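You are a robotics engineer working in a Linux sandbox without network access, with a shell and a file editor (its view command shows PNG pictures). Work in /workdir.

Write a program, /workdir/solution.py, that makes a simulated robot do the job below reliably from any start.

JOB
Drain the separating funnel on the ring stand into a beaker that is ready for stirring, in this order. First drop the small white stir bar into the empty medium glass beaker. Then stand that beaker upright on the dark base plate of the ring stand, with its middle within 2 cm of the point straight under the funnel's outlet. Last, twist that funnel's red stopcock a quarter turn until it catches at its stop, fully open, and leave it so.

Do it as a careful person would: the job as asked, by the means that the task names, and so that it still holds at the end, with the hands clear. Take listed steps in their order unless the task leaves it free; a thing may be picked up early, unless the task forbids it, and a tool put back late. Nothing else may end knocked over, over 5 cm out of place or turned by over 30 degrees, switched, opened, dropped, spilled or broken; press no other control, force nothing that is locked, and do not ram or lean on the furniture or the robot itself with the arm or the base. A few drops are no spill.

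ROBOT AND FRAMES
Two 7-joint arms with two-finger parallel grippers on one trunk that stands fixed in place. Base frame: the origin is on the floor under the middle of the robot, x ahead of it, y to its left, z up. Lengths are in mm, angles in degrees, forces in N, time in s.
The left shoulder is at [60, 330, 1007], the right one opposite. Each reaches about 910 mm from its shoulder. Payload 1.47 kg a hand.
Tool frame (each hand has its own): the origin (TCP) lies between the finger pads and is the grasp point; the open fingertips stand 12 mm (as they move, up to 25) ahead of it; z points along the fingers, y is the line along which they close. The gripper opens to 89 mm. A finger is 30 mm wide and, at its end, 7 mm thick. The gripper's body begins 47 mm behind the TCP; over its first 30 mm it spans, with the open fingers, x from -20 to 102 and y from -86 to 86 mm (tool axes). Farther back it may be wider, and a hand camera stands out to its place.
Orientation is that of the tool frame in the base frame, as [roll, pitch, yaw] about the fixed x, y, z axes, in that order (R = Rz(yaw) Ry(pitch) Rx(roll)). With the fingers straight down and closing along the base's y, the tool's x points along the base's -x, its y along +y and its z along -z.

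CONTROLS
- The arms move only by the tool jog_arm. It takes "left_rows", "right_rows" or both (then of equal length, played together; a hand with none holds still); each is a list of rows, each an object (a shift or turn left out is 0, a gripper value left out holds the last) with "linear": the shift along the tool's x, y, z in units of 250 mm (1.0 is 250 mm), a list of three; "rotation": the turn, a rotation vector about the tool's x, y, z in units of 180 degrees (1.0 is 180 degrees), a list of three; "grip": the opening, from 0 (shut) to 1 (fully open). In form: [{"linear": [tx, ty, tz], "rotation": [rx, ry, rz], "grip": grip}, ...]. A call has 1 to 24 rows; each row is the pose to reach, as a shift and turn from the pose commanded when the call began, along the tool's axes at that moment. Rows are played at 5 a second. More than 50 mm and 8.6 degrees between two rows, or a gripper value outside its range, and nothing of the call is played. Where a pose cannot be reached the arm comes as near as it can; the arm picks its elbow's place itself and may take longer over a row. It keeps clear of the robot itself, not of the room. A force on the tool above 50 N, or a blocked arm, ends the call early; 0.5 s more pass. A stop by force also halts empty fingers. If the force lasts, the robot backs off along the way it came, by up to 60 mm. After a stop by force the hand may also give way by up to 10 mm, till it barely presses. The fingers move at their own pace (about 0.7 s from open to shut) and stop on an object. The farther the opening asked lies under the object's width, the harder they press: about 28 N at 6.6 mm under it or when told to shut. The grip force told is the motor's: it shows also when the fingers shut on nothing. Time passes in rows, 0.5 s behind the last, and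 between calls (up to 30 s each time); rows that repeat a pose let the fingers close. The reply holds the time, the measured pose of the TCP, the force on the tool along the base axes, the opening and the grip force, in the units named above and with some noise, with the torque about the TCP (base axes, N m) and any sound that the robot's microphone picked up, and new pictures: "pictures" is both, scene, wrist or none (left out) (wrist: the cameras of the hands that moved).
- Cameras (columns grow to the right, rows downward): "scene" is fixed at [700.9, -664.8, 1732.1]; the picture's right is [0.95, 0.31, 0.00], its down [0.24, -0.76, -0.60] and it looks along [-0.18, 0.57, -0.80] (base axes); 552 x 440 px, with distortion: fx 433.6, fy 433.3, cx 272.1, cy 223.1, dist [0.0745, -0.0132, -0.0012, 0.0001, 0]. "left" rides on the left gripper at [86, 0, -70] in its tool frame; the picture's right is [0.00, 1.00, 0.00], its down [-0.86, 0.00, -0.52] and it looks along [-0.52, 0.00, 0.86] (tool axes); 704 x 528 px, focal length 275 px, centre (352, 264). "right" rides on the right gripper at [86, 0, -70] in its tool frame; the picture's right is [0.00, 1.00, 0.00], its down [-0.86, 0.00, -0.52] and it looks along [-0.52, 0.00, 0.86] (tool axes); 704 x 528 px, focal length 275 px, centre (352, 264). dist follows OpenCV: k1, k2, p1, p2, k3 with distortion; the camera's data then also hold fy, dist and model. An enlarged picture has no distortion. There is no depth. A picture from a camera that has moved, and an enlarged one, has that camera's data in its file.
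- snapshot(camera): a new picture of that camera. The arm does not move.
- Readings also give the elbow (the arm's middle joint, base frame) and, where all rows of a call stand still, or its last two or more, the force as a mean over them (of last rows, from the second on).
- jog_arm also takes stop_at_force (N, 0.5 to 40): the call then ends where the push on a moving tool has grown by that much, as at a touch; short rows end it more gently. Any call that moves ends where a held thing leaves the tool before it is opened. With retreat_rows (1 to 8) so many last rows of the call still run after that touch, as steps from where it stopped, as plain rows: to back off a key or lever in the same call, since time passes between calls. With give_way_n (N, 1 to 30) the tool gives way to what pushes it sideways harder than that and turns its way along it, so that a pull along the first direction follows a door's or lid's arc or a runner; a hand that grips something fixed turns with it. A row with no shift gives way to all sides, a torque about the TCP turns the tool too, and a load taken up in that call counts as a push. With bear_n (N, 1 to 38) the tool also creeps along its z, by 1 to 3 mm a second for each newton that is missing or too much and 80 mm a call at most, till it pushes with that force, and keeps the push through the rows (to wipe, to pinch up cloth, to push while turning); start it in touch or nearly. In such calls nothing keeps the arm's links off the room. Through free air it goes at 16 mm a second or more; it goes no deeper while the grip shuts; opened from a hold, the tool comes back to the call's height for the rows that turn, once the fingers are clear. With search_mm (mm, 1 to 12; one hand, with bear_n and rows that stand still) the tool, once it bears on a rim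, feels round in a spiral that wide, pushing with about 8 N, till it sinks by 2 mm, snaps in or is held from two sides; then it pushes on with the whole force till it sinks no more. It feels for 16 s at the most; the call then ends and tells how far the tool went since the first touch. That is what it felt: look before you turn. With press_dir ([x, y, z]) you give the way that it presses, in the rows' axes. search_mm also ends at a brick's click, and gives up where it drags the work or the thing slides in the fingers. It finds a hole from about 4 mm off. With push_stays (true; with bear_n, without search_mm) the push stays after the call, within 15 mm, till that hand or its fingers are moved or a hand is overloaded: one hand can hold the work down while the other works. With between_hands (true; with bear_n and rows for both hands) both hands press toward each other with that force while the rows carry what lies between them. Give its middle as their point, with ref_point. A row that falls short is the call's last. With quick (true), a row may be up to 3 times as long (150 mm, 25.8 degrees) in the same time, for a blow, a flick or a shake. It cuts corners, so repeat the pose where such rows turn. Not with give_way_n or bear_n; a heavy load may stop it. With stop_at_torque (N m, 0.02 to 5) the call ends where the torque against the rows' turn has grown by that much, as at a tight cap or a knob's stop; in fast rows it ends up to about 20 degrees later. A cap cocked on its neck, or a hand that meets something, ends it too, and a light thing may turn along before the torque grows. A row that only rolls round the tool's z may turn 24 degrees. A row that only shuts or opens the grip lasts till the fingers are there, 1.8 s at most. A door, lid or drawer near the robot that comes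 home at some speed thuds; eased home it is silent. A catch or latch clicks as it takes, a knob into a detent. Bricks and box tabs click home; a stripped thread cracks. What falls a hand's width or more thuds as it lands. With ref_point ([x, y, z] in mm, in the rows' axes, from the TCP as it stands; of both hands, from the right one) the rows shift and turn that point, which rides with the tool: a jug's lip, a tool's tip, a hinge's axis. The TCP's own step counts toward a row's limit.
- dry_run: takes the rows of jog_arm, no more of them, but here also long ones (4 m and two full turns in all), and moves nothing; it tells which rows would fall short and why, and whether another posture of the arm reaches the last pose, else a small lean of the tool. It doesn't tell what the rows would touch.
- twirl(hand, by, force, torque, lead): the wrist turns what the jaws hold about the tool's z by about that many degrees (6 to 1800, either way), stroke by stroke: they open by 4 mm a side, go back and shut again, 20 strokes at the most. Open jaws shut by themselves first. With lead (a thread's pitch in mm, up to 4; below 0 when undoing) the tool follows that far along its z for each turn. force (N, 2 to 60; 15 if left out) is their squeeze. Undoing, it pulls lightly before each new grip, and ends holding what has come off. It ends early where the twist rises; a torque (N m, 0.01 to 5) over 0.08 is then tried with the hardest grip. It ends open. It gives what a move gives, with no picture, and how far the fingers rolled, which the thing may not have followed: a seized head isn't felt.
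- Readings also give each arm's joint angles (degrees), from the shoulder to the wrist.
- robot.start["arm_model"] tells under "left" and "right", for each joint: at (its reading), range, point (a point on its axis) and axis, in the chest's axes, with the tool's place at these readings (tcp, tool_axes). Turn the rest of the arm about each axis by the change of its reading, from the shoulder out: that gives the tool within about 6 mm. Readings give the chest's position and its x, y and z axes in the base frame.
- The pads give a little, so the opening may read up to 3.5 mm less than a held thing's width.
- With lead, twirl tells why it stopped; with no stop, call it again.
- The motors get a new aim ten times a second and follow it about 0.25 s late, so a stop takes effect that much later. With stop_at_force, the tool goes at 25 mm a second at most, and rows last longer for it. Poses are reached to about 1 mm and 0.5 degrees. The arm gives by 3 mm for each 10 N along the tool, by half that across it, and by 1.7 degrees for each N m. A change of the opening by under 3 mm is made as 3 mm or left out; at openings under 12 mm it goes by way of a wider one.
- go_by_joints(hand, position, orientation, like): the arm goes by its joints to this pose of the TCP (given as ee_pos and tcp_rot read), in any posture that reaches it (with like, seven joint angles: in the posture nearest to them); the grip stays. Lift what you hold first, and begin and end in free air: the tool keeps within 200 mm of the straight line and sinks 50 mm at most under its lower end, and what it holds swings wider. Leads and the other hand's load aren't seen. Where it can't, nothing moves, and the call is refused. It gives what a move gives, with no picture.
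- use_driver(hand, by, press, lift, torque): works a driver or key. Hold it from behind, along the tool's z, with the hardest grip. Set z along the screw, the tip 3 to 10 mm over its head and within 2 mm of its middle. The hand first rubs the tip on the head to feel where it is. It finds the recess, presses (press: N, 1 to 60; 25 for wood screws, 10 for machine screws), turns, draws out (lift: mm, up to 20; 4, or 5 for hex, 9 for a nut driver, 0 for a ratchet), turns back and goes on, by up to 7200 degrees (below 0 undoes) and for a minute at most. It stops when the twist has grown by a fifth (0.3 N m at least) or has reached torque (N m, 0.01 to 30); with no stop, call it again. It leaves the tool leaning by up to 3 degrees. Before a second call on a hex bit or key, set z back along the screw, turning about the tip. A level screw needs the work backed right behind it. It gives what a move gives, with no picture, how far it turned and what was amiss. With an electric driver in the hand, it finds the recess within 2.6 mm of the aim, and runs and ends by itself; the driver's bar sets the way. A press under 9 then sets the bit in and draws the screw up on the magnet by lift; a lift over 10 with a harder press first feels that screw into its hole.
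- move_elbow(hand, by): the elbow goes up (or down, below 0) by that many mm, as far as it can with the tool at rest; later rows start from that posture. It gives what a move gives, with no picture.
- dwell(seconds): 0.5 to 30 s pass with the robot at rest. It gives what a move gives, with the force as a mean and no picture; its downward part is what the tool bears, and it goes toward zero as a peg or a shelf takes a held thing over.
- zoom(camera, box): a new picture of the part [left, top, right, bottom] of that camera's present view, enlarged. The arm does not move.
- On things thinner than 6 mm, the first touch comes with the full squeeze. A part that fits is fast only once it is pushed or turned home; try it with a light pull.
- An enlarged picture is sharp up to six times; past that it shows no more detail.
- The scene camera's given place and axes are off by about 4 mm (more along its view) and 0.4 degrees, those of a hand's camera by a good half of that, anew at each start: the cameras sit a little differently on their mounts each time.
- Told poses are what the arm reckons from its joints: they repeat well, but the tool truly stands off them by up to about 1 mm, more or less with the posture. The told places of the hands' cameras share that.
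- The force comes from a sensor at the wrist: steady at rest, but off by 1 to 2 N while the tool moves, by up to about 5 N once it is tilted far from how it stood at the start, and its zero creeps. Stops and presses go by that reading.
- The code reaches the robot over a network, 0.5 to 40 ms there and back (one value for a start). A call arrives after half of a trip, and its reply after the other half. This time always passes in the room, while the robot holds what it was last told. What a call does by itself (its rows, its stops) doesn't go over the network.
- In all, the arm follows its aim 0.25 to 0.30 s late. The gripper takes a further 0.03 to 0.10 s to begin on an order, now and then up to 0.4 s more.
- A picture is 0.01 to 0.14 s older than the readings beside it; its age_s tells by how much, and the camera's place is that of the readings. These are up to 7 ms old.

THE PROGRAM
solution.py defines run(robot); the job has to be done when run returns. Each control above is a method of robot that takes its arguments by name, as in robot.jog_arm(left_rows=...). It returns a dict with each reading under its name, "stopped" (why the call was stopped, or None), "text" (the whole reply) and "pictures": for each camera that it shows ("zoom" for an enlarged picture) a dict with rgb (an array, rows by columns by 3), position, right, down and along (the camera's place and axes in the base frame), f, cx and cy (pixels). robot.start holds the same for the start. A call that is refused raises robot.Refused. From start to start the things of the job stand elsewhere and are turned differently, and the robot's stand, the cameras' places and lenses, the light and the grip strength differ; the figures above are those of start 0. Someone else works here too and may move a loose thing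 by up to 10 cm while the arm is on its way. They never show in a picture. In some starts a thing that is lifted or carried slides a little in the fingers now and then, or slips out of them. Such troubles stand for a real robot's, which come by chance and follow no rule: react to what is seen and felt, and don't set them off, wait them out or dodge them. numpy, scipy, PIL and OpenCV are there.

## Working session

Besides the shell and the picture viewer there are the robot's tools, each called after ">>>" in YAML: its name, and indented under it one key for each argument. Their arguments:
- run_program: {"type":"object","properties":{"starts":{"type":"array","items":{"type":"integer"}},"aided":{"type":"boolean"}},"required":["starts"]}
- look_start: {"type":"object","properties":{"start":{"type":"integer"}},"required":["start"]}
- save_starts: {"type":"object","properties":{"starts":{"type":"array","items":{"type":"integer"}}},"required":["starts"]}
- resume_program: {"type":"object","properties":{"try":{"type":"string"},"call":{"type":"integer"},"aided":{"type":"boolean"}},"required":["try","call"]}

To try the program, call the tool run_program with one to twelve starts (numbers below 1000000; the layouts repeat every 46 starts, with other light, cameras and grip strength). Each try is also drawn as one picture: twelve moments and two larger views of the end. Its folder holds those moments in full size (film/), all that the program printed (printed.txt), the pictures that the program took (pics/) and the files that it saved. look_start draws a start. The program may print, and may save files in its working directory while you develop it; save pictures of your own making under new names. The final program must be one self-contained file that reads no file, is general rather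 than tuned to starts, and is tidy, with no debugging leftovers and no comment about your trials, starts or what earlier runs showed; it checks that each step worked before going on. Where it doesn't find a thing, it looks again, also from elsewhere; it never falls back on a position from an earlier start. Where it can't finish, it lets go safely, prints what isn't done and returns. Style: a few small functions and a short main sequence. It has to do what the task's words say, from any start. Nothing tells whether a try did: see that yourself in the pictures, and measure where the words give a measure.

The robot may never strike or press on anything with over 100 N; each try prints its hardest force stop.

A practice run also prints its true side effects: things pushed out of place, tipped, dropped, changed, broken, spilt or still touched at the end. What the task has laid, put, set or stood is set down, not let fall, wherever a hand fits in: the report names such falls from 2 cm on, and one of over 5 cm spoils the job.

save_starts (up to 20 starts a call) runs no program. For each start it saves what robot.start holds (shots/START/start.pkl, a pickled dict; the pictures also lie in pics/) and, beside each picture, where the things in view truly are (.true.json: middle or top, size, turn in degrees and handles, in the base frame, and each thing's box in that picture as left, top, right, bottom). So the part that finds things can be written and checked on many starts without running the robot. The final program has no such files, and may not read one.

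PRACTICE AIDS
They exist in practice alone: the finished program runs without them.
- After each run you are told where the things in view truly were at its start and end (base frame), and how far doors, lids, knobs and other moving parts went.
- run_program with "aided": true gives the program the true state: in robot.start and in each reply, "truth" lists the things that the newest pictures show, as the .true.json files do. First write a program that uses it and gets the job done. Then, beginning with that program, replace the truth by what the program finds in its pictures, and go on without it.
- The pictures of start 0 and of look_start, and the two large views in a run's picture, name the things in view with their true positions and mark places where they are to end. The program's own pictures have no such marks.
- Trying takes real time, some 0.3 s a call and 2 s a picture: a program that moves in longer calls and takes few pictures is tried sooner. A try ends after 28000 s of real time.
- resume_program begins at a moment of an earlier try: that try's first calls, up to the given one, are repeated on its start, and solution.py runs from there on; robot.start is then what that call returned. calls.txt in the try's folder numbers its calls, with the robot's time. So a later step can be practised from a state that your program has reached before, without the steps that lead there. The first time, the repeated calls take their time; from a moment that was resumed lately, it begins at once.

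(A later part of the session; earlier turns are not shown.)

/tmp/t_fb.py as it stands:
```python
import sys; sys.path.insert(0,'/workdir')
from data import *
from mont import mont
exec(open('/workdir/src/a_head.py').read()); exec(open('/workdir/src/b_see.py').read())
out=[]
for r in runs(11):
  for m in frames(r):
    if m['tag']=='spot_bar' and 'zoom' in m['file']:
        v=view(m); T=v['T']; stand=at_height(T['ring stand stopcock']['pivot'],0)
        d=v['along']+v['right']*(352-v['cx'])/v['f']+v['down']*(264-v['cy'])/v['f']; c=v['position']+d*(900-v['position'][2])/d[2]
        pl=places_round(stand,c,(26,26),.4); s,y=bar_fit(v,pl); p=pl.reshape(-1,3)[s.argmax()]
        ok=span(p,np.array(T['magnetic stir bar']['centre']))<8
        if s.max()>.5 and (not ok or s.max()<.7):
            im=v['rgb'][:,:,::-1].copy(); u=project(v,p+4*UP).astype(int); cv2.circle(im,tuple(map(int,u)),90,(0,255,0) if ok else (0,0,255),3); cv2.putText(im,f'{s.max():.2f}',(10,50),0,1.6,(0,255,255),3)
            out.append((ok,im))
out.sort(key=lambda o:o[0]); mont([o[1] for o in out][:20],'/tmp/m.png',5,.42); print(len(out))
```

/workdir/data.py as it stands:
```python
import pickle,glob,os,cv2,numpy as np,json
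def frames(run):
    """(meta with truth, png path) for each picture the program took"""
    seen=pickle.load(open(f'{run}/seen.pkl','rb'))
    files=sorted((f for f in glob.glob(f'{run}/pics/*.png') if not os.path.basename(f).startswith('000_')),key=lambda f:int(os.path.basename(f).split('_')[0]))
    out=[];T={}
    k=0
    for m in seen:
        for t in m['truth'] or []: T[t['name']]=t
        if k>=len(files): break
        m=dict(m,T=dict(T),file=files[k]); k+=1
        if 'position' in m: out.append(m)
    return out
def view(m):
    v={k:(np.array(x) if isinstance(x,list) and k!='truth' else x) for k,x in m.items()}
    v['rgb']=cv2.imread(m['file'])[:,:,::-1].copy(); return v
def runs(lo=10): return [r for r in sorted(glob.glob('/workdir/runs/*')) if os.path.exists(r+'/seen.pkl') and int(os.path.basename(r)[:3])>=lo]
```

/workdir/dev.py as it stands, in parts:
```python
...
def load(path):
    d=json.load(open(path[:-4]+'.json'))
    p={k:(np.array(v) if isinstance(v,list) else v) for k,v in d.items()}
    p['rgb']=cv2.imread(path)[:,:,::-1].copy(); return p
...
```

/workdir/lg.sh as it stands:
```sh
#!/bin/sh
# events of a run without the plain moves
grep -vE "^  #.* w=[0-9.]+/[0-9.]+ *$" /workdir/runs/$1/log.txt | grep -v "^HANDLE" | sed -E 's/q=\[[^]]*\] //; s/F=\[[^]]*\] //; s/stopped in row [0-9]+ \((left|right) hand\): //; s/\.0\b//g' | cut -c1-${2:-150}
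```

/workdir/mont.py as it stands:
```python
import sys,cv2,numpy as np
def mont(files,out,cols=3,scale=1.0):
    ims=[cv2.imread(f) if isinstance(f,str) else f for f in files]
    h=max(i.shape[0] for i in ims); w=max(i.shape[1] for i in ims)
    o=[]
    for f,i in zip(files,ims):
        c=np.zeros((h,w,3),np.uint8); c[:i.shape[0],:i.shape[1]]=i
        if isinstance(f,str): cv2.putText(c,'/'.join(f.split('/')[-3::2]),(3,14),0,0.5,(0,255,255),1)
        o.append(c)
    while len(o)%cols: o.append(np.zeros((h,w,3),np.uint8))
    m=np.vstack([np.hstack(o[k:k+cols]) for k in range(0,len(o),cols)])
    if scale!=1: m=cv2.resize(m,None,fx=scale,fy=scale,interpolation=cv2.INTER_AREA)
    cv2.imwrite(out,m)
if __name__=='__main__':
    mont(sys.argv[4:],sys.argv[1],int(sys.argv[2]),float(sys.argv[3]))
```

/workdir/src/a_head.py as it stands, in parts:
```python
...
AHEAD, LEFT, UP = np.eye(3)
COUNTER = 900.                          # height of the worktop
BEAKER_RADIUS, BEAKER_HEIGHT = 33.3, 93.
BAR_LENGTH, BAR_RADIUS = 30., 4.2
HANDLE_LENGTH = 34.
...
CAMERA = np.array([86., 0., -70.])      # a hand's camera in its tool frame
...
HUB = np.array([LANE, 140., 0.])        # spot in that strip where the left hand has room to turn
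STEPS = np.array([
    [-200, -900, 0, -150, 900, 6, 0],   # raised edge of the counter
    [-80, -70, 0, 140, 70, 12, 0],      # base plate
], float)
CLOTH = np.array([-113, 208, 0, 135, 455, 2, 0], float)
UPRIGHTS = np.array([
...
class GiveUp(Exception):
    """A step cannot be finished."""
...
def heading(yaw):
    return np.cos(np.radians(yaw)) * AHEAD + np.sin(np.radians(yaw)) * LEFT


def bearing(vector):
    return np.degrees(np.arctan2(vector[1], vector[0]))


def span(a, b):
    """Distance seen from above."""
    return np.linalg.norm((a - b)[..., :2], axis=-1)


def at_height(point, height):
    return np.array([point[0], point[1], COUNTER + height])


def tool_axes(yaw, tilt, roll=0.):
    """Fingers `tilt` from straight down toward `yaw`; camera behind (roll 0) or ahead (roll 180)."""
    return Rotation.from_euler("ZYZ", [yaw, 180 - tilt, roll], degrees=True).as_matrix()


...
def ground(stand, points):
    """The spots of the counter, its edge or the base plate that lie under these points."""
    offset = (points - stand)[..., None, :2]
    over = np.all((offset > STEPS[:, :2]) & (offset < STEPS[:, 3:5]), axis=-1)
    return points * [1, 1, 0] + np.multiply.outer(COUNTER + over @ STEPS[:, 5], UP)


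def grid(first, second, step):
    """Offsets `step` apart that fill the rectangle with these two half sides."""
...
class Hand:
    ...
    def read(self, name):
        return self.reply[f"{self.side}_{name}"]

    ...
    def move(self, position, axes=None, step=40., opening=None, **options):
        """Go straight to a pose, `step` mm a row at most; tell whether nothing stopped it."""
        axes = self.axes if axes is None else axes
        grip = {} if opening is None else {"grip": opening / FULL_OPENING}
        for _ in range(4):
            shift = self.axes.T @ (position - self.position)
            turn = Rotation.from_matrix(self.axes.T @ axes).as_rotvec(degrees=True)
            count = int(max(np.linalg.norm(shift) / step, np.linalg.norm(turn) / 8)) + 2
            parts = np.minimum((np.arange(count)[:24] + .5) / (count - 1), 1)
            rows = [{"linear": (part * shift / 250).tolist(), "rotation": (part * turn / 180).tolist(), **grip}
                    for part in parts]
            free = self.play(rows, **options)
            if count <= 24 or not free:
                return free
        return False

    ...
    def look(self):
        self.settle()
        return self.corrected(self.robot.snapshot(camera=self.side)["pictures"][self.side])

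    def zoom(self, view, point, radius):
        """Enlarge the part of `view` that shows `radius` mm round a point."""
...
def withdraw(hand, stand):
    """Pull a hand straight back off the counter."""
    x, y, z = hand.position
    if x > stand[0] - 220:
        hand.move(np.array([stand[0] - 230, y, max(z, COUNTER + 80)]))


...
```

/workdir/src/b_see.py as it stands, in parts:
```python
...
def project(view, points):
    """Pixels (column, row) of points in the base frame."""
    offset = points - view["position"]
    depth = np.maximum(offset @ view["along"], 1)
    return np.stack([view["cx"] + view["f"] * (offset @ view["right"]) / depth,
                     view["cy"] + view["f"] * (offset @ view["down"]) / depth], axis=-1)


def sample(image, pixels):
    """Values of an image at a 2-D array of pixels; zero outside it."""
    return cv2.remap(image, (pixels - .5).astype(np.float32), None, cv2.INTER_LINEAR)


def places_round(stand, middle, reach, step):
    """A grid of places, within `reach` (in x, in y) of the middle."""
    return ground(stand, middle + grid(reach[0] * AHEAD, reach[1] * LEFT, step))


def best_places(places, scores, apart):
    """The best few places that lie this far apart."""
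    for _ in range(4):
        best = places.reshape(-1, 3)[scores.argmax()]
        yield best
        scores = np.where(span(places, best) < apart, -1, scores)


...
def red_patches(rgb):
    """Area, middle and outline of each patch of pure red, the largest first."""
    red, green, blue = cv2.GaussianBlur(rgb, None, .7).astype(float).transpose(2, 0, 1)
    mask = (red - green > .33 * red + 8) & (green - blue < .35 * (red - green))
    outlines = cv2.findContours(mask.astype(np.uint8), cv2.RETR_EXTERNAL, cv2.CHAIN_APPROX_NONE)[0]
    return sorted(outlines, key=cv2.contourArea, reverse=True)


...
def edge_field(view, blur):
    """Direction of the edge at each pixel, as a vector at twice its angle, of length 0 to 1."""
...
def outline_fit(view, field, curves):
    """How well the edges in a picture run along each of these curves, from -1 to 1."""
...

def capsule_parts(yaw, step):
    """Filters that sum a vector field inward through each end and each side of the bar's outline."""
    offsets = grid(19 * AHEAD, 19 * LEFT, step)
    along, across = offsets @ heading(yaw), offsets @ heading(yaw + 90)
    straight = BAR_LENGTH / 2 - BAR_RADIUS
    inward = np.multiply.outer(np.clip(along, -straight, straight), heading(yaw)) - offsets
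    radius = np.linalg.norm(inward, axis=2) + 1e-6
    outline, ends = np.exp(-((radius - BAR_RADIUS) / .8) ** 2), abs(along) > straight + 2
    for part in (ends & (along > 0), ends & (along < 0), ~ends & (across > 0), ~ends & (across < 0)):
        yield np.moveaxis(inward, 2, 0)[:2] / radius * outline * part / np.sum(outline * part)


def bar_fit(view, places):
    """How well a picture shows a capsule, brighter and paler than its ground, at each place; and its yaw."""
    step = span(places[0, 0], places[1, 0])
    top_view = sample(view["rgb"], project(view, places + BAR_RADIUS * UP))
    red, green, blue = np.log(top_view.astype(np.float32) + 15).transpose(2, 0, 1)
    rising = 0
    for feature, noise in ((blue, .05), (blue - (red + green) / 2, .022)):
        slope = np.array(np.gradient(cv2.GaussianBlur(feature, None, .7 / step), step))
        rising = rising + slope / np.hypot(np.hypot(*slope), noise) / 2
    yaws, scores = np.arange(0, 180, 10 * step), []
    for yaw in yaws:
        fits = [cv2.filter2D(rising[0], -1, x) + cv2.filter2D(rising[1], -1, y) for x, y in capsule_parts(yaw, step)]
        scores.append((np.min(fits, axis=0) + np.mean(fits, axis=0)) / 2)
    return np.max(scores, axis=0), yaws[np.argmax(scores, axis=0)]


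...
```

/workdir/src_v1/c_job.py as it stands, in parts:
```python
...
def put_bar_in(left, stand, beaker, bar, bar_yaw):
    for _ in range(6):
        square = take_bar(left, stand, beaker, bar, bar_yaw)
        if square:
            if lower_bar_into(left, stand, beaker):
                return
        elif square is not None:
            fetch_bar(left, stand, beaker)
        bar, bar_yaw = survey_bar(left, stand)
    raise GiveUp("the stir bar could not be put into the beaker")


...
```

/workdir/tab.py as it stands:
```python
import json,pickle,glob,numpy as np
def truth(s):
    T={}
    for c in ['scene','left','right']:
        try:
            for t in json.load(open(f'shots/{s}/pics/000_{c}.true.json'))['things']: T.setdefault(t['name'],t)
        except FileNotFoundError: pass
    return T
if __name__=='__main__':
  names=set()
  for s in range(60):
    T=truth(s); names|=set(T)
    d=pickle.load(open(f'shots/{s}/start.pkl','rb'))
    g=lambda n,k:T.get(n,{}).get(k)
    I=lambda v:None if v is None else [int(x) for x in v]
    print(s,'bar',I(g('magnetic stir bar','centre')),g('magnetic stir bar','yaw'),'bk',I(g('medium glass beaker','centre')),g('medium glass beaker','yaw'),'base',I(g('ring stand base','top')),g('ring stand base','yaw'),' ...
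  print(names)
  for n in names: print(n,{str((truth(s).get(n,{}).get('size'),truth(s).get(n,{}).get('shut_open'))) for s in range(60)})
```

```bash
cd /workdir && python3 /tmp/t_fb.py; ./lg.sh 011_start31 200 | tail -40; ls runs/011_start31
```

```text
18
BAR ([616.1, 219.1, 900], 179.99999999998977) err ([1.1, 384.1], -34) [0.69, 0.56] true [615, -165, 904]
MEET [-108, -130, 0] 15 False
BEAKER right [631.5, -195.5, 900] err [-2.5, 2.5] [0.37, 0.5] true [634, -198, 947] 0
BEAKER right [633, -196.5, 900] err [-1, 1.5] [0.42, 0.47] true [634, -198, 947] 0
  #143 t=201.3 r p=[623.8, -107.1, 970.9] w=67.7/27.5 TOUCH 
BEAKER right [630.9, -105.6, 900] err [-3.1, 2.4] [0.44, 0.49] true [634, -108, 947] 0
PLAN [-123, 197, 0] 179.99999999998977 yaw 0 tilt 8 open 20 True
BAR ([607.5, 301.5, 900], 79.99999999999545) err ([-7.5, 465.5], 47) [0.67, 0.69] true [615, -164, 904]
PLAN [-132, 279, 0] 79.99999999999545 yaw 0 tilt 15 open 42 False
BAR None err None [0.55, 0.49, 0.44, 0.5, 0.49] true [615, -164, 904]
TAKE_BAR False
BEAKER right [632, -107.5, 900] err [-2, 0.5] [0.55, 0.7] true [634, -108, 947] 0
BAR ([614.1, 426.1, 900], 0) err ([-0.9, 590.1], -33) [0.68, 0.35, 0.59] true [615, -164, 904]
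MEET [-108, -130, 0] 15 True
PLAN [-125, 404, 0] 0 yaw 0 tilt 8 open 20 True
BAR None err None [0.57, 0.45, 0.5, 0.41, 0.43] true [615, -164, 904]
TAKE_BAR False
BEAKER right [632, -106.5, 900] err [-2, 1.5] [0.52, 0.7] true [634, -108, 947] 0
BAR None err None [0.65, 0.41, 0.28, 0.45, 0.36] true [615, -164, 904]
BAR ([531.5, -38.5, 900], 0) err ([-83.5, 125.5], -33) [0.62, 0.64] true [615, -164, 904]
MEET [-108, -129, 0] 15 True
PLAN [-208, -61, 0] 0 yaw -10 tilt 50 open 24 False
BAR ([526.3, -24.5, 900], 3.9999999999997726) err ([-88.7, 139.5], -29) [0.64, 0.64] true [615, -164, 904]
PLAN [-213, -47, 0] 3.9999999999997726 yaw -16 tilt 50 open 28 False
TAKE_BAR False
BEAKER right [632, -106.5, 900] err [-2, 1.5] [0.54, 0.7] true [634, -108, 947] 0
BAR None err None [0.62, 0.33, 0.33, 0.33, 0.31] true [615, -164, 904]
BAR ([532.1, -36.3, 900], 163.99999999999068) err ([-82.9, 127.7], -49) [0.6, 0.45, 0.28, 0.27, 0.59] true [615, -164, 904]
MEET [-108, -129, 0] 15 True
PLAN [-207, -59, 0] 163.99999999999068 yaw -16 tilt 44 open 20 False
BAR ([531.5, 11.7, 900], 87.999999999995) err ([-83.5, 175.7], 55) [0.56, 0.56] true [615, -164, 904]
PLAN [-208, -11, 0] 87.999999999995 yaw -2 tilt 50 open 42 False
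BAR ([529.3, -3.3, 900], 147.9999999999916) err ([-85.7, 160.7], -65) [0.61, 0.57] true [615, -164, 904]
PLAN [-210, -26, 0] 147.9999999999916 yaw -12 tilt 50 open 28 False
TAKE_BAR False
BEAKER right [632, -106.5, 900] err [-2, 1.5] [0.55, 0.71] true [634, -108, 947] 0
BAR None err None [0.66, 0.3, 0.38, 0.3, 0.29] true [615, -164, 904]
BAR None err None [0.61, 0.28, 0.26, 0.24, 0.23] true [615, -164, 904]
BAR ([1010.3, -63.3, 900], 151.99999999999136) err ([395.3, 100.7], -61) [0.66, 0.58] true [615, -164, 904]
MEET [-108, -129, 0] 15 True
calls.txt
film
film.png
log.txt
pics
printed.txt
seen.pkl
solution.py
```

View /tmp/m.png

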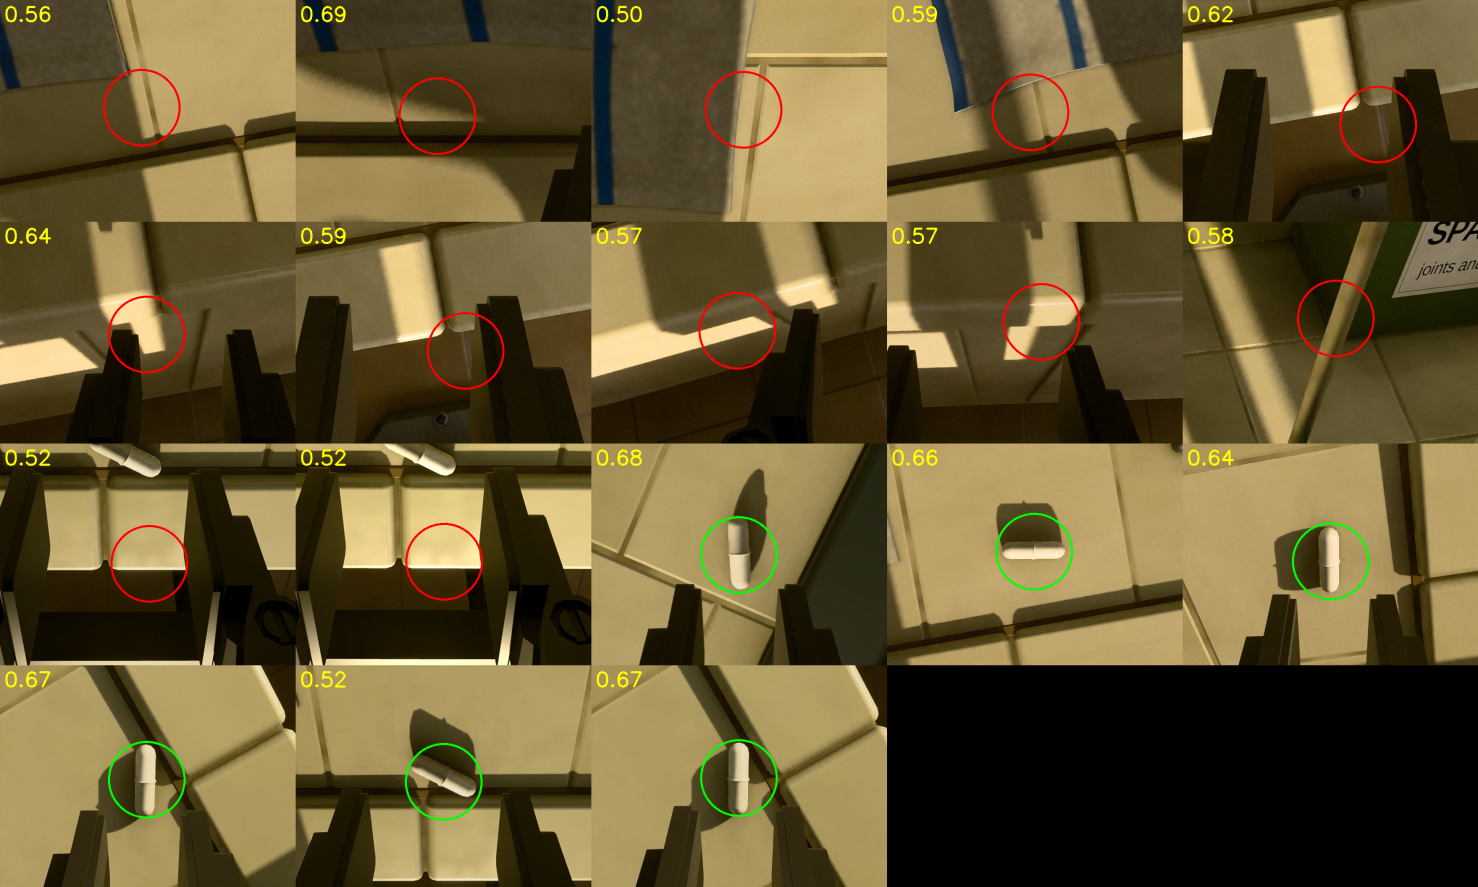

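```bash
cd /workdir && ./lg.sh 011_start31 200 | head -22; echo; ./lg.sh 011_start44 200 | head -40; grep -n -B6 -A3 "left the tool" runs/011_start31/log.txt | cut -c1-220
```

```text
TRI [719.5, 22.5, 1083.3] err [-0.5, 2.5, -0.7] mount [1, -1.1, -0.4] [0.06 0.08 0.03]
BEAKER right [774, -135, 900] err [-3, 1] [0.34, 0.5] true [777, -136, 947] 0
BAR ([629.9, -62.7, 900], 55.99999999999682) err ([-1.1, 3.3], 3) [0.9, 0.87] true [631, -66, 904]
MEET [-108, -220, 0] 27 False
BEAKER right [775.5, -132.5, 900] err [-1.5, 3.5] [0.42, 0.49] true [777, -136, 947] 0
BEAKER right [775.5, -132.5, 900] err [-1.5, 3.5] [0.49, 0.49] true [777, -136, 947] 0
  #45 t=57.2 r p=[623.7, -196, 971] w=67.7/27.5 TOUCH 
BEAKER right [631.2, -195.5, 900] err [-2.8, 2.5] [0.42, 0.52] true [634, -198, 947] 0
PLAN [-110, -85, 0] 55.99999999999682 yaw -34 tilt 30 open 42 False
BAR ([630.9, -67.1, 900], 51.999999999997044) err ([-0.1, -1.1], -1) [0.86, 0.85] true [631, -66, 904]
PLAN [-109, -90, 0] 51.999999999997044 yaw -38 tilt 22 open 42 False
  #64 t=82.6 l p=[629.8, -66, 928] w=42.2/0.1 TOUCH 
TAKE_BAR False
  #71 t=97 l p=[631.8, 162.1, 928.2] w=29.9/27.6 TOUCH 
BEAKER right [632, -196, 900] err [-2, 2] [0.52, 0.7] true [634, -198, 947] 0
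BAR ([626.3, 162.9, 900], 79.99999999999545) err ([-0.7, 0.9], 0) [0.8, 0.65] true [627, 162, 904]
MEET [-108, -218, 0] 24 True
PLAN [-113, 140, 0] 79.99999999999545 yaw -100 tilt 0 open 20 True
BAR ([625.3, 161.3, 900], 83.99999999999523) err ([-1.7, -0.7], 4) [0.67, 0.66] true [627, 162, 904]
PLAN [-114, 139, 0] 83.99999999999523 yaw -96 tilt 0 open 20 True
  #97 t=133.4 l p=[624.6, 160.9, 925.2] w=16/0.1 TOUCH 
TAKE_BAR True

TRI [670, 18.5, 1083.6] err [-0, -1.5, -0.4] mount [-0.4, 0.3, 0.2] [-0.02 -0.03 -0.01]
BEAKER right [585.5, -288, 900] err [0.5, -0] [0.58, 0.66] true [585, -288, 947] 0
BAR ([555.2, 173.5, 900], 59.99999999999659) err ([1.2, 2.5], 1) [0.8, 0.73] true [554, 171, 904]
MEET [-108, -130, 0] 9 False
BEAKER right [581.5, -288, 900] err [-3.5, -0] [0.53, 0.67] true [585, -288, 947] 0
BEAKER right [582.5, -288, 900] err [-2.5, -0] [0.52, 0.58] true [585, -288, 947] 0
  #45 t=56.7 r p=[574.5, -112.2, 970.6] w=66.5/21.2 TOUCH 
BEAKER right [583.4, -112.3, 900] err [-2.6, -1.3] [0.59, 0.68] true [586, -111, 947] 0
PLAN [-135, 155, 0] 59.99999999999659 yaw -120 tilt 22 open 20 True
BAR ([553, 168.9, 900], 59.99999999999659) err ([-1, -2.1], 1) [0.67, 0.67] true [554, 171, 904]
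PLAN [-137, 150, 0] 59.99999999999659 yaw -120 tilt 22 open 20 True
  #64 t=83 l p=[554.4, 170.6, 932.1] w=21.6/0.1 TOUCH 
TAKE_BAR False
BEAKER right [585, -108, 900] err [-1, 3] [0.57, 0.66] true [586, -111, 947] 0
BAR ([554.8, 173.5, 900], 59.99999999999659) err ([0.8, 2.5], 1) [0.88, 0.73] true [554, 171, 904]
MEET [-105, -126, 0] 9 True
PLAN [-135, 155, 0] 59.99999999999659 yaw 0 tilt 0 open 39 False
BAR None err None [0.62, 0.53, 0.52, 0.43, 0.36] true [554, 171, 904]
TAKE_BAR False
BEAKER right [586, -110, 900] err [-0, 1] [0.58, 0.66] true [586, -111, 947] 0
BAR ([555.2, 173.5, 900], 59.99999999999659) err ([1.2, 2.5], 1) [0.86, 0.73] true [554, 171, 904]
MEET [-104, -128, 0] 9 True
PLAN [-135, 155, 0] 59.99999999999659 yaw 0 tilt 0 open 39 False
BAR None err None [0.61, 0.49, 0.51, 0.45, 0.39] true [554, 171, 904]
TAKE_BAR False
BEAKER right [586.5, -109.5, 900] err [0.5, 1.5] [0.56, 0.66] true [586, -111, 947] 0
BAR ([554.8, 173.5, 900], 59.99999999999659) err ([0.8, 2.5], 1) [0.86, 0.74] true [554, 171, 904]
MEET [-104, -128, 0] 9 True
PLAN [-135, 155, 0] 59.99999999999659 yaw -120 tilt 22 open 20 True
BAR ([553.2, 168.5, 900], 59.99999999999659) err ([-0.8, -2.5], 1) [0.74, 0.65] true [554, 171, 904]
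PLAN [-137, 150, 0] 59.99999999999659 yaw -120 tilt 22 open 20 True
  #137 t=176.7 l p=[554.9, 170.1, 931.4] w=21.6/0.1 TOUCH 
TAKE_BAR True
BEAKER left [589, -109.5, 900] err [3, 1.5] [0.57, 0.58] true [586, -111, 947] 0
BAR ([581.4, -99.5, 900], 139.99999999999204) err ([1.4, 1.5], 1) [0.94, 0.91] true [580, -101, 908]
DROP_BAR True
BEAKER right [582.5, -112, 900] err [-3.5, -1] [0.59, 0.67] true [586, -111, 947] 0
BEAKER right [582.5, -112, 900] err [-3.5, -1] [0.59, 0.62] true [586, -111, 947] 0
  #175 t=233.9 r p=[681.9, 18, 983] w=66.5/20.8 TOUCH 
BEAKER right [689.3, 18, 912] err [-3.7, -2] [0.63, 0.72] true [693, 20, 959] 0
84-  #102 t=139.3 l p=[631.4, 162.6, 970.7] q=[2, 26, 18, 84, -8, 72, -74] F=[0.0, 0.3, -0.4] w=8.2/28.0  
85-  #103 t=142.3 l p=[631.7, 163.0, 970.8] q=[10, 17, 7, 98, -3, 55, 8] F=[0.2, 0.3, -0.3] w=8.2/27.8  
86-TAKE_BAR True
87-  #104 t=144.4 l p=[631.9, 161.9, 955.1] q=[2, 20, 15, 96, 2, 58, -46] F=[0.1, 0.2, -0.2] w=8.2/27.9  
88-  #105 t=147.2 l p=[630.7, -25.8, 955.5] q=[19, 35, 16, 74, -5, 63, -26] F=[0.1, 0.4, -0.5] w=8.2/27.6  
89-  #106 t=148.9 l p=[632.2, -65.9, 1040.5] q=[27, 46, 16, 42, -8, 84, -23] F=[0.3, 0.2, -0.3] w=8.2/27.9  
90:  #107 t=150.8 l p=[626.1, -163.8, 1036.7] q=[35, 47, 13, 46, -9, 68, -2] F=[-0.4, 0.2, -0.5] w=0.0/22.9 stopped in row 7 (left hand): the held thing left the tool ['heard: thud']
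91-DROP_BAR False
92-  #108 t=152.2 l p=[509.4, -163.6, 1035.6] q=[36, 22, 15, 84, -9, 53, 6] F=[-0.2, 0.2, -0.8] w=0.0/22.4  
93-  #109 t=155.5 l p=[509.9, 322.3, 1121.4] q=[9, -13, -7, 108, -2, 75, 2] F=[0.5, 0.5, 0.1] w=0.0/22.7  
```

```bash
mkdir -p /tmp/w && cd /workdir && cat > /tmp/t_v.py <<'EOF'
import sys,time; sys.path.insert(0,'/workdir')
from data import *
from mont import mont
exec(open('/workdir/src/a_head.py').read()); exec(open('/workdir/src/b_see.py').read())
def outline(view, centre, yaw, grow):
    ray = centre - view["position"]
    side = np.cross(ray, heading(yaw)); side /= np.linalg.norm(side)
    end = np.cross(side, ray) / np.linalg.norm(ray)
    straight = (BAR_LENGTH / 2 - BAR_RADIUS) * heading(yaw)
    angles = np.radians(np.linspace(-70, 70, 12))
    cap = straight + (BAR_RADIUS + grow) * (np.outer(np.cos(angles), end) + np.outer(np.sin(angles), side))
    flank = np.outer(np.linspace(-1, 1, 12), straight) + (BAR_RADIUS + grow) * side
    return np.vstack([cap, -cap, flank, -flank])
def fit(view, places, d=.8):
    centre = places.mean(axis=(0,1)) + BAR_RADIUS*UP
    blur = .3*view['f']/np.linalg.norm(centre-view['position'])
    r,g,b = np.log(cv2.GaussianBlur(view['rgb'].astype(np.float32),None,blur)+15).transpose(2,0,1)
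    F = np.dstack([b, b-(r+g)/2])
    C = places.reshape(-1,1,3)+BAR_RADIUS*UP
    best=(-9,)
    for yaw in range(0,180,3):
        i,o = (sample(F, project(view, C+outline(view,centre,yaw,k))) for k in (-d,d))
        st = i-o
        s = np.clip(st/[.25,.1],-1,1).mean(axis=2).reshape(len(C),8,6).mean(axis=2)
        t = (s.min(1)+s.mean(1))/2
        k=t.argmax()
        if t[k]>best[0]: best=(t[k],C[k,0],yaw,np.median(st[k],axis=0),np.percentile(st[k],15,axis=0))
    return best
if __name__=='__main__':
  R=[]
  for r in runs(10):
    for m in frames(r):
      if m['tag'] in('spot_bar','bar_spot','bar_survey','bar_in') and 'zoom' in m['file']:
        v=view(m); T=v['T']; stand=at_height(T['ring stand stopcock']['pivot'],0); tb=np.array(T['magnetic stir bar']['centre'])
        d=v['along']+v['right']*(352-v['cx'])/v['f']+v['down']*(264-v['cy'])/v['f']; c=v['position']+d*(900-v['position'][2])/d[2]
        u=project(v,tb); vis=60<u[0]<644 and 60<u[1]<468
        if vis: c=ground(stand,tb); pl=c+grid(8*AHEAD,8*LEFT,.7)
        else:
            pl=places_round(stand,c,(26,26),.4); s,y=bar_fit(v,pl); c=pl.reshape(-1,3)[s.argmax()]; pl=c+grid(5*AHEAD,5*LEFT,.7)
        b=fit(v,pl); R.append((vis,b[0],b[3].round(2),b[4].round(2),(b[1]-tb).round(1),(b[2]-T['magnetic stir bar']['yaw']+90)%180-90,m['file'][14:]))
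  print('TRUE'); 
  for r in sorted([r for r in R if r[0]],key=lambda r:r[1])[:14]: print(round(r[1],2),*r[2:])
  print(len([r for r in R if r[0]]),'FALSE',len([r for r in R if not r[0]]))
  for r in sorted([r for r in R if not r[0]],key=lambda r:-r[1])[:8]: print(round(r[1],2),*r[2:4],r[-1])
EOF
python3 /tmp/t_v.py
```

```text
TRUE
0.35 [0.55 0.18] [0. 0.] [2.8 2.8 0.2] -2.0 011_start44/pics/106_zoom.png
0.46 [0.42 0.18] [0.   0.05] [0.7 4.9 0.2] 16.0 011_start44/pics/132_zoom.png
0.48 [0.24 0.14] [ 0.02 -0.  ] [0.7 4.2 0.2] 16.0 011_start44/pics/104_zoom.png
0.49 [0.42 0.17] [-0.01  0.03] [-1.4 -0.7  0.2] 4.0 011_start31/pics/113_zoom.png
0.5 [1.05 0.27] [0.07 0.  ] [ 3.5 -6.3 -3.8] -7.0 010_start8/pics/191_zoom.png
0.52 [0.21 0.09] [-0.    0.02] [-1.4  0.7  0.2] -2.0 010_start11/pics/136_zoom.png
0.54 [0.57 0.16] [ 0.1  -0.01] [3.5 0.  0.2] 0.0 011_start16/pics/035_zoom.png
0.54 [0.38 0.16] [0.   0.04] [ 1.4 -2.8  0.2] 5.0 010_start8/pics/136_zoom.png
0.58 [0.19 0.12] [0.04 0.05] [-1.4  0.   0.2] 0.0 010_start36/pics/123_zoom.png
0.59 [0.42 0.21] [0.09 0.11] [3.5 1.4 0.2] -1.0 010_start8/pics/114_zoom.png
0.63 [0.29 0.18] [0.03 0.07] [0.  0.  0.2] -2.0 010_start11/pics/114_zoom.png
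0.63 [0.26 0.14] [0.05 0.06] [-2.1  1.4  0.2] 3.0 010_start36/pics/101_zoom.png
0.64 [0.31 0.18] [0.17 0.13] [ 0.7 -2.1  0.2] -1.0 010_start40/pics/108_zoom.png
0.65 [0.48 0.22] [0.01 0.09] [2.1 0.  0.2] 0.0 010_start40/pics/212_zoom.png
50 FALSE 46
0.61 [0.44 0.05] [0.06 0.01] 011_start31/pics/302_zoom.png
0.59 [0.22 0.07] [0.11 0.04] 011_start31/pics/188_zoom.png
0.58 [0.24 0.06] [0.15 0.03] 011_start31/pics/198_zoom.png
0.58 [0.43 0.08] [0.11 0.03] 011_start31/pics/200_zoom.png
0.57 [0.22 0.07] [0.14 0.03] 011_start31/pics/215_zoom.png
0.51 [0.28 0.08] [0.05 0.02] 011_start31/pics/344_zoom.png
0.5 [0.23 0.07] [0.08 0.02] 011_start31/pics/201_zoom.png
0.45 [0.06 0.18] [-0.06  0.04] 011_start31/pics/226_zoom.png
```

```bash
cd /workdir && cat > /tmp/t_v2.py <<'EOF'
import sys; sys.path.insert(0,'/tmp')
from t_v import *
names='011_start44/pics/106 011_start44/pics/132 011_start44/pics/104 011_start31/pics/113 010_start8/pics/191 010_start11/pics/136 011_start16/pics/035 010_start8/pics/136'.split()
out=[]
for r in runs(10):
  for m in frames(r):
    if any(n in m['file'] for n in names):
        v=view(m); T=v['T']; stand=at_height(T['ring stand stopcock']['pivot'],0); tb=np.array(T['magnetic stir bar']['centre'])
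        b=fit(v,ground(stand,tb)+grid(8*AHEAD,8*LEFT,.7))
        im=v['rgb'][:,:,::-1].copy(); P=project(v,b[1]+outline(v,b[1],b[2],0))
        for p in P: cv2.circle(im,tuple(map(int,p-.5)),1,(0,0,255),-1)
        c=np.clip(P.mean(0).astype(int),[130,130],[574,398]); out.append(im[c[1]-130:c[1]+130,c[0]-130:c[0]+130])
print(T['magnetic stir bar'])
mont(out,'/tmp/m.png',4,1.4)
EOF
python3 /tmp/t_v2.py
```

```text
{'name': 'magnetic stir bar', 'centre': [554.0, 171.0, 904.0], 'size': [30.0, 9.0, 9.0], 'yaw': -121.0, 'tilt': 23, 'foot_top_z': [898.0, 910.0]}
```

View /tmp/m.png

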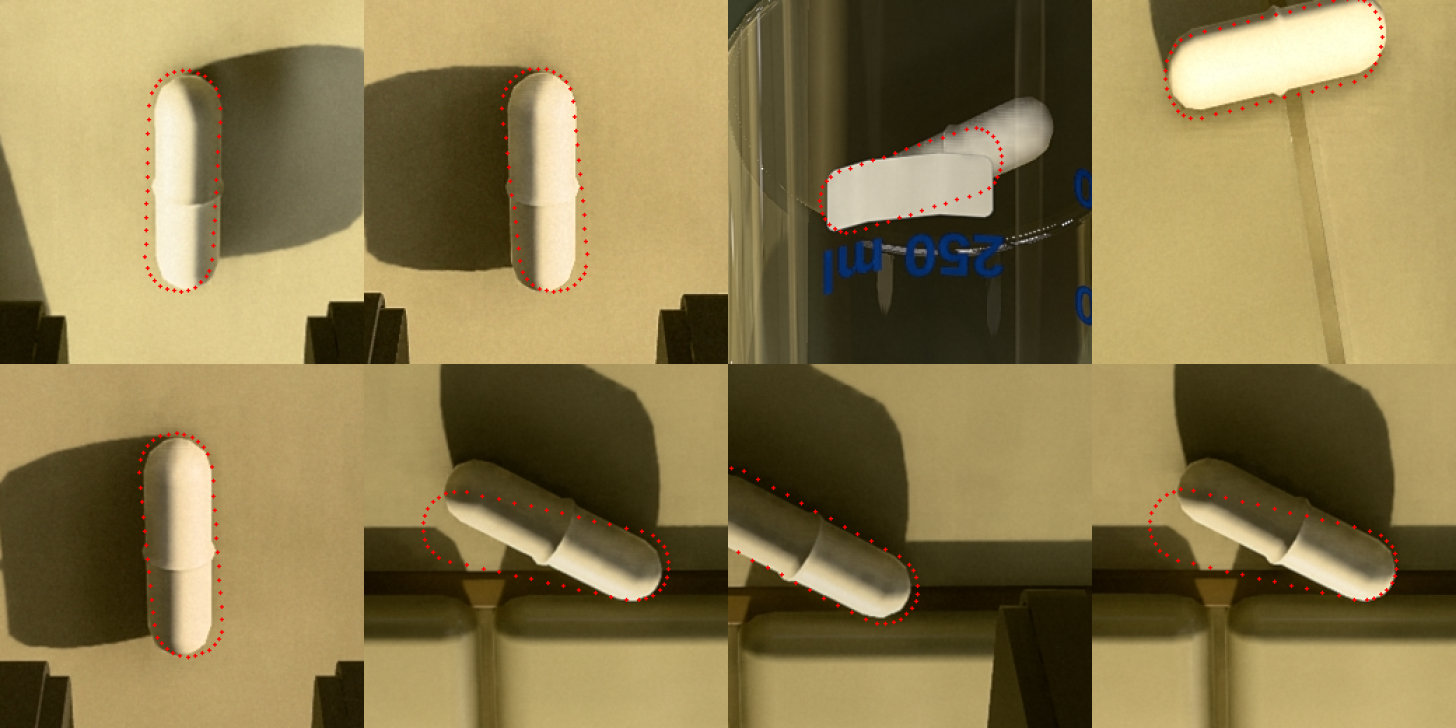

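```bash
cd /workdir && cat > /tmp/t_v3.py <<'EOF'
import sys,time,pickle,os; sys.path.insert(0,'/workdir')
from data import *
from mont import mont
exec(open('/workdir/src/a_head.py').read()); exec(open('/workdir/src/b_see.py').read())
RR=3.8; LL=29.8; BL=.3; ST=.5
for a in sys.argv[1:]: exec(a)
def arcs(view, centre, yaw):
    ray = centre - view["position"]
    side = np.cross(ray, heading(yaw)); side /= np.linalg.norm(side)
    end = np.cross(side, ray) / np.linalg.norm(ray)
    straight = (LL / 2 - RR) * heading(yaw)
    angles = np.radians(np.linspace(0, 80, 5))
    cap = straight + RR * (np.outer(np.cos(angles), end) + np.outer(np.sin(angles), side))
    flank = np.outer(np.linspace(.15, 1, 6), straight) + RR * side
    for part in (cap, flank):
        mirrored = part - 2*np.outer(part@side, side)
        yield from (part, -part, mirrored, -mirrored)
def fit(view, places):
    centre = places.mean(axis=(0,1)) + BAR_RADIUS*UP
    field = edge_field(view, max(BL*view['f']/np.linalg.norm(centre-view['position']),1))
    C = places.reshape(-1,1,3)+BAR_RADIUS*UP
    best=(-9,)
    for yaw in range(0,180,3):
        s=np.array([outline_fit(view,field,C+a) for a in arcs(view,centre,yaw)])
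        s.sort(axis=0)
        t=s.mean(0)
        k=t.argmax()
        if t[k]>best[0]: best=(t[k],C[k,0],yaw,s[:,k])
    r,g,b=np.log(cv2.GaussianBlur(view['rgb'].astype(np.float32),None,2)+15).transpose(2,0,1)
    pale=b-(r+g)/2
    ins=sample(pale,project(view,best[1]+grid(12*heading(best[2]),2.5*heading(best[2]+90),.5)))
    ar=sample(pale,project(view,best[1]+grid(30*heading(best[2]),20*heading(best[2]+90),1)))
    return best+(np.percentile(ins,70)-np.median(ar),np.percentile(ins,70))
def cases():
  for r in runs(10):
    for m in frames(r):
      if m['tag'] in('spot_bar','bar_spot','bar_survey','bar_in') and 'zoom' in m['file']:
        v=view(m); T=v['T']; stand=at_height(T['ring stand stopcock']['pivot'],0); tb=np.array(T['magnetic stir bar']['centre'])
        d=v['along']+v['right']*(352-v['cx'])/v['f']+v['down']*(264-v['cy'])/v['f']; c=v['position']+d*(900-v['position'][2])/d[2]
        u=project(v,tb); vis=60<u[0]<644 and 60<u[1]<468
        if vis: c=tb-[0,0,4.2]
        else:
            pl=places_round(stand,c,(26,26),.4); s,y=bar_fit(v,pl); c=pl.reshape(-1,3)[s.argmax()]
        yield m,vis,c
if __name__=='__main__':
  if not os.path.exists('/tmp/w/cases.pkl'): pickle.dump(list(cases()),open('/tmp/w/cases.pkl','wb'))
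  R=[]; t0=time.time()
  for m,vis,c in pickle.load(open('/tmp/w/cases.pkl','rb')):
        T=m['T']; tb=np.array(T['magnetic stir bar']['centre'])
        b=fit(view(m),c+grid(6*AHEAD,6*LEFT,ST)); R.append((vis,b[0],b[3][:3].round(2),round(float(b[4]),2),(b[1]-tb).round(1)[:2],(b[2]-T['magnetic stir bar']['yaw']+90)%180-90,m['file'][14:]))
  print('TRUE',(time.time()-t0)/len(R), np.median([r[1] for r in R if r[0]]),'pale',np.sort([r[3] for r in R if r[0]])[:6]); 
  for r in sorted([r for r in R if r[0]],key=lambda r:r[1])[:7]: print(round(r[1],2),*r[2:])
  print('FALSE pale',np.sort([r[3] for r in R if not r[0]])[-6:])
  for r in sorted([r for r in R if not r[0]],key=lambda r:-r[1])[:5]: print(round(r[1],2),*r[2:4],r[-1])
EOF
python3 /tmp/t_v3.py; python3 /tmp/t_v3.py BL=.2 | cut -c1-90
```

```text
TRUE 0.24643580615520477 0.8923208675999494 pale [0.15 0.18 0.19 0.2  0.21 0.22]
0.58 [-0.23  0.3   0.42] 0.3 [-1.  -5.5] -25.0 010_start8/pics/191_zoom.png
0.68 [0.   0.22 0.66] 0.15 [3. 3.] -5.0 011_start44/pics/106_zoom.png
0.81 [0.37 0.41 0.85] 0.22 [4.  1.5] -1.0 010_start8/pics/114_zoom.png
0.82 [0.46 0.48 0.88] 0.31 [0.5 0. ] 0.0 011_start16/pics/073_zoom.png
0.83 [0.34 0.65 0.78] 0.27 [0.5 0. ] 1.0 010_start11/pics/114_zoom.png
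0.83 [0.26 0.73 0.8 ] 0.2 [ 1.5 -2.5] -1.0 010_start40/pics/108_zoom.png
0.84 [0.55 0.75 0.79] 0.23 [-1.  0.] 1.0 010_start11/pics/136_zoom.png
FALSE pale [0.32 0.33 0.47 0.5  0.9  1.14]
0.66 [0.14 0.51 0.52] 0.07 011_start31/pics/198_zoom.png
0.63 [0.2  0.22 0.26] 0.26 011_start31/pics/302_zoom.png
0.62 [0.16 0.17 0.49] 0.0 011_start31/pics/199_zoom.png
0.62 [0.03 0.21 0.45] 0.06 011_start31/pics/151_zoom.png
0.61 [0.05 0.21 0.46] 0.01 011_start31/pics/200_zoom.png
TRUE 0.24374593297640482 0.8868861384770408 pale [0.15 0.19 0.19 0.2  0.2  0.21]
0.57 [-0.23  0.39  0.44] 0.3 [-1. -5.] -25.0 010_start8/pics/191_zoom.png
0.67 [0.   0.   0.56] 0.15 [3.  3.5] -2.0 011_start44/pics/106_zoom.png
0.78 [0.57 0.63 0.66] 0.29 [1. 0.] 0.0 011_start16/pics/073_zoom.png
0.83 [0.57 0.63 0.8 ] 0.21 [4.  1.5] 2.0 010_start8/pics/114_zoom.png
0.84 [0.6  0.79 0.79] 0.23 [-1.  0.] 1.0 010_start11/pics/136_zoom.png
0.84 [0.47 0.67 0.85] 0.27 [0.5 0. ] 1.0 010_start11/pics/114_zoom.png
0.84 [0.58 0.71 0.83] 0.37 [ 0. -1.] 1.0 011_start16/pics/142_zoom.png
FALSE pale [0.32 0.32 0.43 0.46 0.9  1.14]
0.6 [0.08 0.22 0.47] 0.06 011_start31/pics/151_zoom.png
0.6 [0.1  0.18 0.36] -0.01 011_start31/pics/199_zoom.png
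0.6 [0.17 0.17 0.33] -0.0 011_start31/pics/200_zoom.png
0.58 [0.18 0.2  0.32] 0.06 011_start31/pics/198_zoom.png
0.56 [0.04 0.12 0.28] 0.9 011_start31/pics/226_zoom.png
```

```bash
cd /workdir && cp -r src src_v2 && python3 - <<'EOF'
import re
p='src/a_head.py'; s=open(p).read()
s=s.replace("BAR_LENGTH, BAR_RADIUS = 30., 4.2","BAR_LENGTH, BAR_RADIUS = 30., 3.9")
s=s.replace('''STEPS = np.array([
    [-200, -900, 0, -150, 900, 6, 0],   # raised edge of the counter
    [-80, -70, 0, 140, 70, 12, 0],      # base plate
], float)
''','''EDGE = np.array([-200, -900, 0, -150, 900, 6, 0], float)    # raised front edge of the counter
PLATE = np.array([-80, -70, 0, 140, 70, 12, 0], float)
''')
s=s.replace('''    """The spots of the counter, its edge or the base plate that lie under these points."""
    offset = (points - stand)[..., None, :2]
    over = np.all((offset > STEPS[:, :2]) & (offset < STEPS[:, 3:5]), axis=-1)
    return points * [1, 1, 0] + np.multiply.outer(COUNTER + over @ STEPS[:, 5], UP)
''','''    """The spots of the counter or the base plate that lie under these points."""
    offset = (points - stand)[..., :2]
    over = np.all((offset > PLATE[:2]) & (offset < PLATE[3:5]), axis=-1)
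    return points * [1, 1, 0] + np.multiply.outer(COUNTER + over * PLATE[5], UP)
''')
open(p,'w').write(s)

p='src/b_see.py'; s=open(p).read()
s=s.replace('"""Area, middle and outline of each patch of pure red, the largest first."""','"""Outlines of the patches of pure red, the largest first."""')
s=s.replace("    for _ in range(4):\n        best =","    for _ in range(6):\n        best =")
i=s.index("def bar_fit(view")
s=s[:i]+'''def bar_likeness(view, places):
    """How much each place (they lie 1 mm apart) looks like a capsule, brighter and paler than its ground."""
    top_view = sample(view["rgb"], project(view, places + BAR_RADIUS * UP))
    red, green, blue = np.log(top_view.astype(np.float32) + 15).transpose(2, 0, 1)
    rising = 0
    for feature, noise in ((blue, .05), (blue - (red + green) / 2, .022)):
        slope = np.array(np.gradient(cv2.GaussianBlur(feature, None, .7)))
        rising = rising + slope / np.hypot(np.hypot(*slope), noise) / 2
    scores = []
    for yaw in range(0, 180, 10):
        fits = [cv2.filter2D(rising[0], -1, x) + cv2.filter2D(rising[1], -1, y) for x, y in capsule_parts(yaw)]
        scores.append(np.min(fits, axis=0) + np.mean(fits, axis=0))
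    return np.max(scores, axis=0)


def bar_outline(ray, yaw):
    """The outline of a bar seen along a ray, in eight arcs, from its middle."""
    side = unit(np.cross(ray, heading(yaw)))
    end, straight = unit(np.cross(side, ray)), (BAR_LENGTH / 2 - BAR_RADIUS) * heading(yaw)
    angles = np.radians(np.linspace(0, 80, 5))[:, None]
    for aside in (BAR_RADIUS * side, -BAR_RADIUS * side):
        cap = straight + BAR_RADIUS * np.cos(angles) * end + np.sin(angles) * aside
        flank = np.linspace(.15, 1, 6)[:, None] * straight + aside
        yield from (cap, -cap, flank, -flank)


def bar_fit(view, near):
    """How well an enlarged picture shows the bar's outline near there; and the best place and yaw."""
    places = near + grid(7 * AHEAD, 7 * LEFT, .5).reshape(-1, 3)
    ray, centres = near - view["position"], places[:, None] + BAR_RADIUS * UP
    field = edge_field(view, max(.25 * view["f"] / np.linalg.norm(ray), 1))
    fits = np.array([[outline_fit(view, field, centres + arc) for arc in bar_outline(ray, yaw)]
                     for yaw in range(0, 180, 3)])
    scores = np.exp(np.log(np.maximum(fits, .1)).mean(axis=1))
    turn, best = np.unravel_index(scores.argmax(), scores.shape)
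    return scores.max(), places[best], 3. * turn


def spot_bar(left, stand, beaker, near, reach=(130, 130)):
    """The bar's place and yaw, if the left camera sees it near there."""
    view = left.look()
    places = places_round(stand, near, reach, 1)
    hidden = (project(view, places)[..., 1] > 340) | (places[..., 0] < stand[0] + EDGE[3])
    if span(view["position"], beaker) > BEAKER_RADIUS:  # from aside, the beaker's white label looks like a bar
        at_label = places + (view["position"] - places) * 22 / (view["position"][2] - COUNTER)
        hidden |= span(at_label, beaker) < BEAKER_RADIUS + 10
    for guess in best_places(places, np.where(hidden, -1, bar_likeness(view, places)), 20):
        score, *found = bar_fit(left.zoom(view, guess, 45), guess)
        if score > .66:
            return found
    return None


def over_beaker(left, beaker):
    """Pose that has the left camera straight over the beaker."""
    axes = tool_axes(bearing(beaker - left.shoulder), 20, 180)
    return beaker + 270 * UP - axes @ CAMERA, axes


def find_bar(left, stand, beaker):
    """Search the counter for the bar, and the beaker too if the left hand gets over it."""
    searches = [((stand + [-170, y, 230], tool_axes(-10, tilt, 180)), stand + [45, y, 0], (195, 300))
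                for y, tilt in ((170, 28), (-40, 28), (170, 50), (380, 35), (-230, 35), (60, 15))]
    if drop_axes(left, stand, beaker)[0] < 90:
        searches.insert(1, (over_beaker(left, beaker), beaker, (130, 130)))
    for pose, near, reach in searches:
        withdraw(left, stand)
        left.move(*pose, opening=22)
        found = spot_bar(left, stand, beaker, near, reach)
        if found:
            return found
    raise GiveUp("the stir bar was not found")

'''
s=s.replace('''def capsule_parts(yaw, step):''','''def capsule_parts(yaw):''').replace("offsets = grid(19 * AHEAD, 19 * LEFT, step)","offsets = grid(19 * AHEAD, 19 * LEFT, 1)")
open(p,'w').write(s)
p='src/a_head.py'; s=open(p).read()
s=s.replace('''def span(a, b):''','''def unit(vector):
    return vector / np.linalg.norm(vector)


def span(a, b):''')
open(p,'w').write(s)
EOF
cat > /tmp/t_w.py <<'EOF'
import sys,time; sys.path.insert(0,'/workdir')
from data import *
from tab import truth
src=open('/workdir/src/a_head.py').read()+open('/workdir/src/b_see.py').read()
for a in sys.argv[1:]:
    o,n=a.split('=>'); assert o in src,o; src=src.replace(o,n)
exec(src)
rows=[]
def test(v,T,name):
    b=T['magnetic stir bar']; stand=at_height(T['ring stand stopcock']['pivot'],0); c=ground(stand,np.array(b['centre'])); bk=ground(stand,np.array(T['medium glass beaker']['centre']))
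    u=project(v,c)
    if not(15<u[0]<689 and 15<u[1]<325): return
    pl=places_round(stand,stand+[45,np.clip(c[1]-stand[1],-100,170),0],(195,300),1)
    hidden=(project(v,pl)[...,1]>340)|(pl[...,0]<stand[0]+EDGE[3])
    if span(v['position'],bk)>BEAKER_RADIUS:
        hidden|=span(pl+(v['position']-pl)*22/(v['position'][2]-COUNTER),bk)<BEAKER_RADIUS+10
    s=np.where(hidden,-1,bar_likeness(v,pl)); G=list(best_places(pl,s,20))
    rank=[k for k,g in enumerate(G) if span(g,c)<9]; d=span(pl,c)
    rows.append((rank[0] if rank else 9,round(float(s[d<9].max()),2),round(float(s[d>25].max()),2),(c-stand).round(),name))
for r in runs():
  for m in frames(r):
    if m['tag'] in('bar_spot','bar_survey','bar_in','spot_bar') and 'zoom' not in m['file']: test(view(m),m['T'],m['file'][14:])
for s in range(60):
    v=pickle.load(open(f'/workdir/shots/{s}/start.pkl','rb'))['pictures']['left']; v={k:np.array(x) for k,x in v.items()}; test(v,truth(s),s)
print(len(rows),np.bincount([r[0] for r in rows]),'median margin',np.median([r[1]-r[2] for r in rows]))
for r in sorted(rows,key=lambda r:r[1]-r[2])[:9]: print(*r)
EOF
cat > /tmp/t_z.py <<'EOF'
import sys,time; sys.path.insert(0,'/workdir')
from data import *
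src=open('/workdir/src/a_head.py').read()+open('/workdir/src/b_see.py').read()
for a in sys.argv[1:]:
    o,n=a.split('=>'); assert o in src,o; src=src.replace(o,n)
exec(src)
R=[(vis,round(float(bar_fit(view(m),c)[0]),2)) for m,vis,c in pickle.load(open('/tmp/w/cases.pkl','rb'))]
print(sorted(r[1] for r in R if r[0])[:10],sorted(r[1] for r in R if not r[0])[-6:])
EOF
(python3 /tmp/t_w.py &  python3 /tmp/t_z.py; python3 /tmp/t_z.py "30., 3.9=>30., 3.8"; wait)
```

```text
[0.52, 0.54, 0.81, 0.81, 0.81, 0.81, 0.83, 0.84, 0.85, 0.85] [0.44, 0.47, 0.49, 0.5, 0.53, 0.55]
[0.52, 0.55, 0.81, 0.81, 0.81, 0.82, 0.82, 0.83, 0.83, 0.84] [0.45, 0.48, 0.48, 0.51, 0.52, 0.61]
88 [75  1  0  0  0  0  0  0  0 12] median margin 0.6549999999999999
9 -1.0 1.53 [ 0.  3. 12.] 010_start8/pics/190_right.png
9 -1.0 1.49 [ 5.  7. 12.] 010_start36/pics/178_right.png
9 -1.0 1.47 [ 6. -2. 12.] 010_start40/pics/265_right.png
9 -1.0 1.37 [  5. -13.  12.] 010_start11/pics/191_right.png
9 0.86 1.41 [-125. -184.    0.] 011_start31/pics/343_left.png
9 0.53 1.04 [-125. -184.    0.] 011_start31/pics/240_left.png
9 0.53 0.99 [-125. -184.    0.] 011_start31/pics/213_left.png
9 0.64 1.06 [-125. -184.    0.] 011_start31/pics/278_left.png
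9 0.51 0.93 [-125. -184.    0.] 011_start31/pics/329_left.png
```

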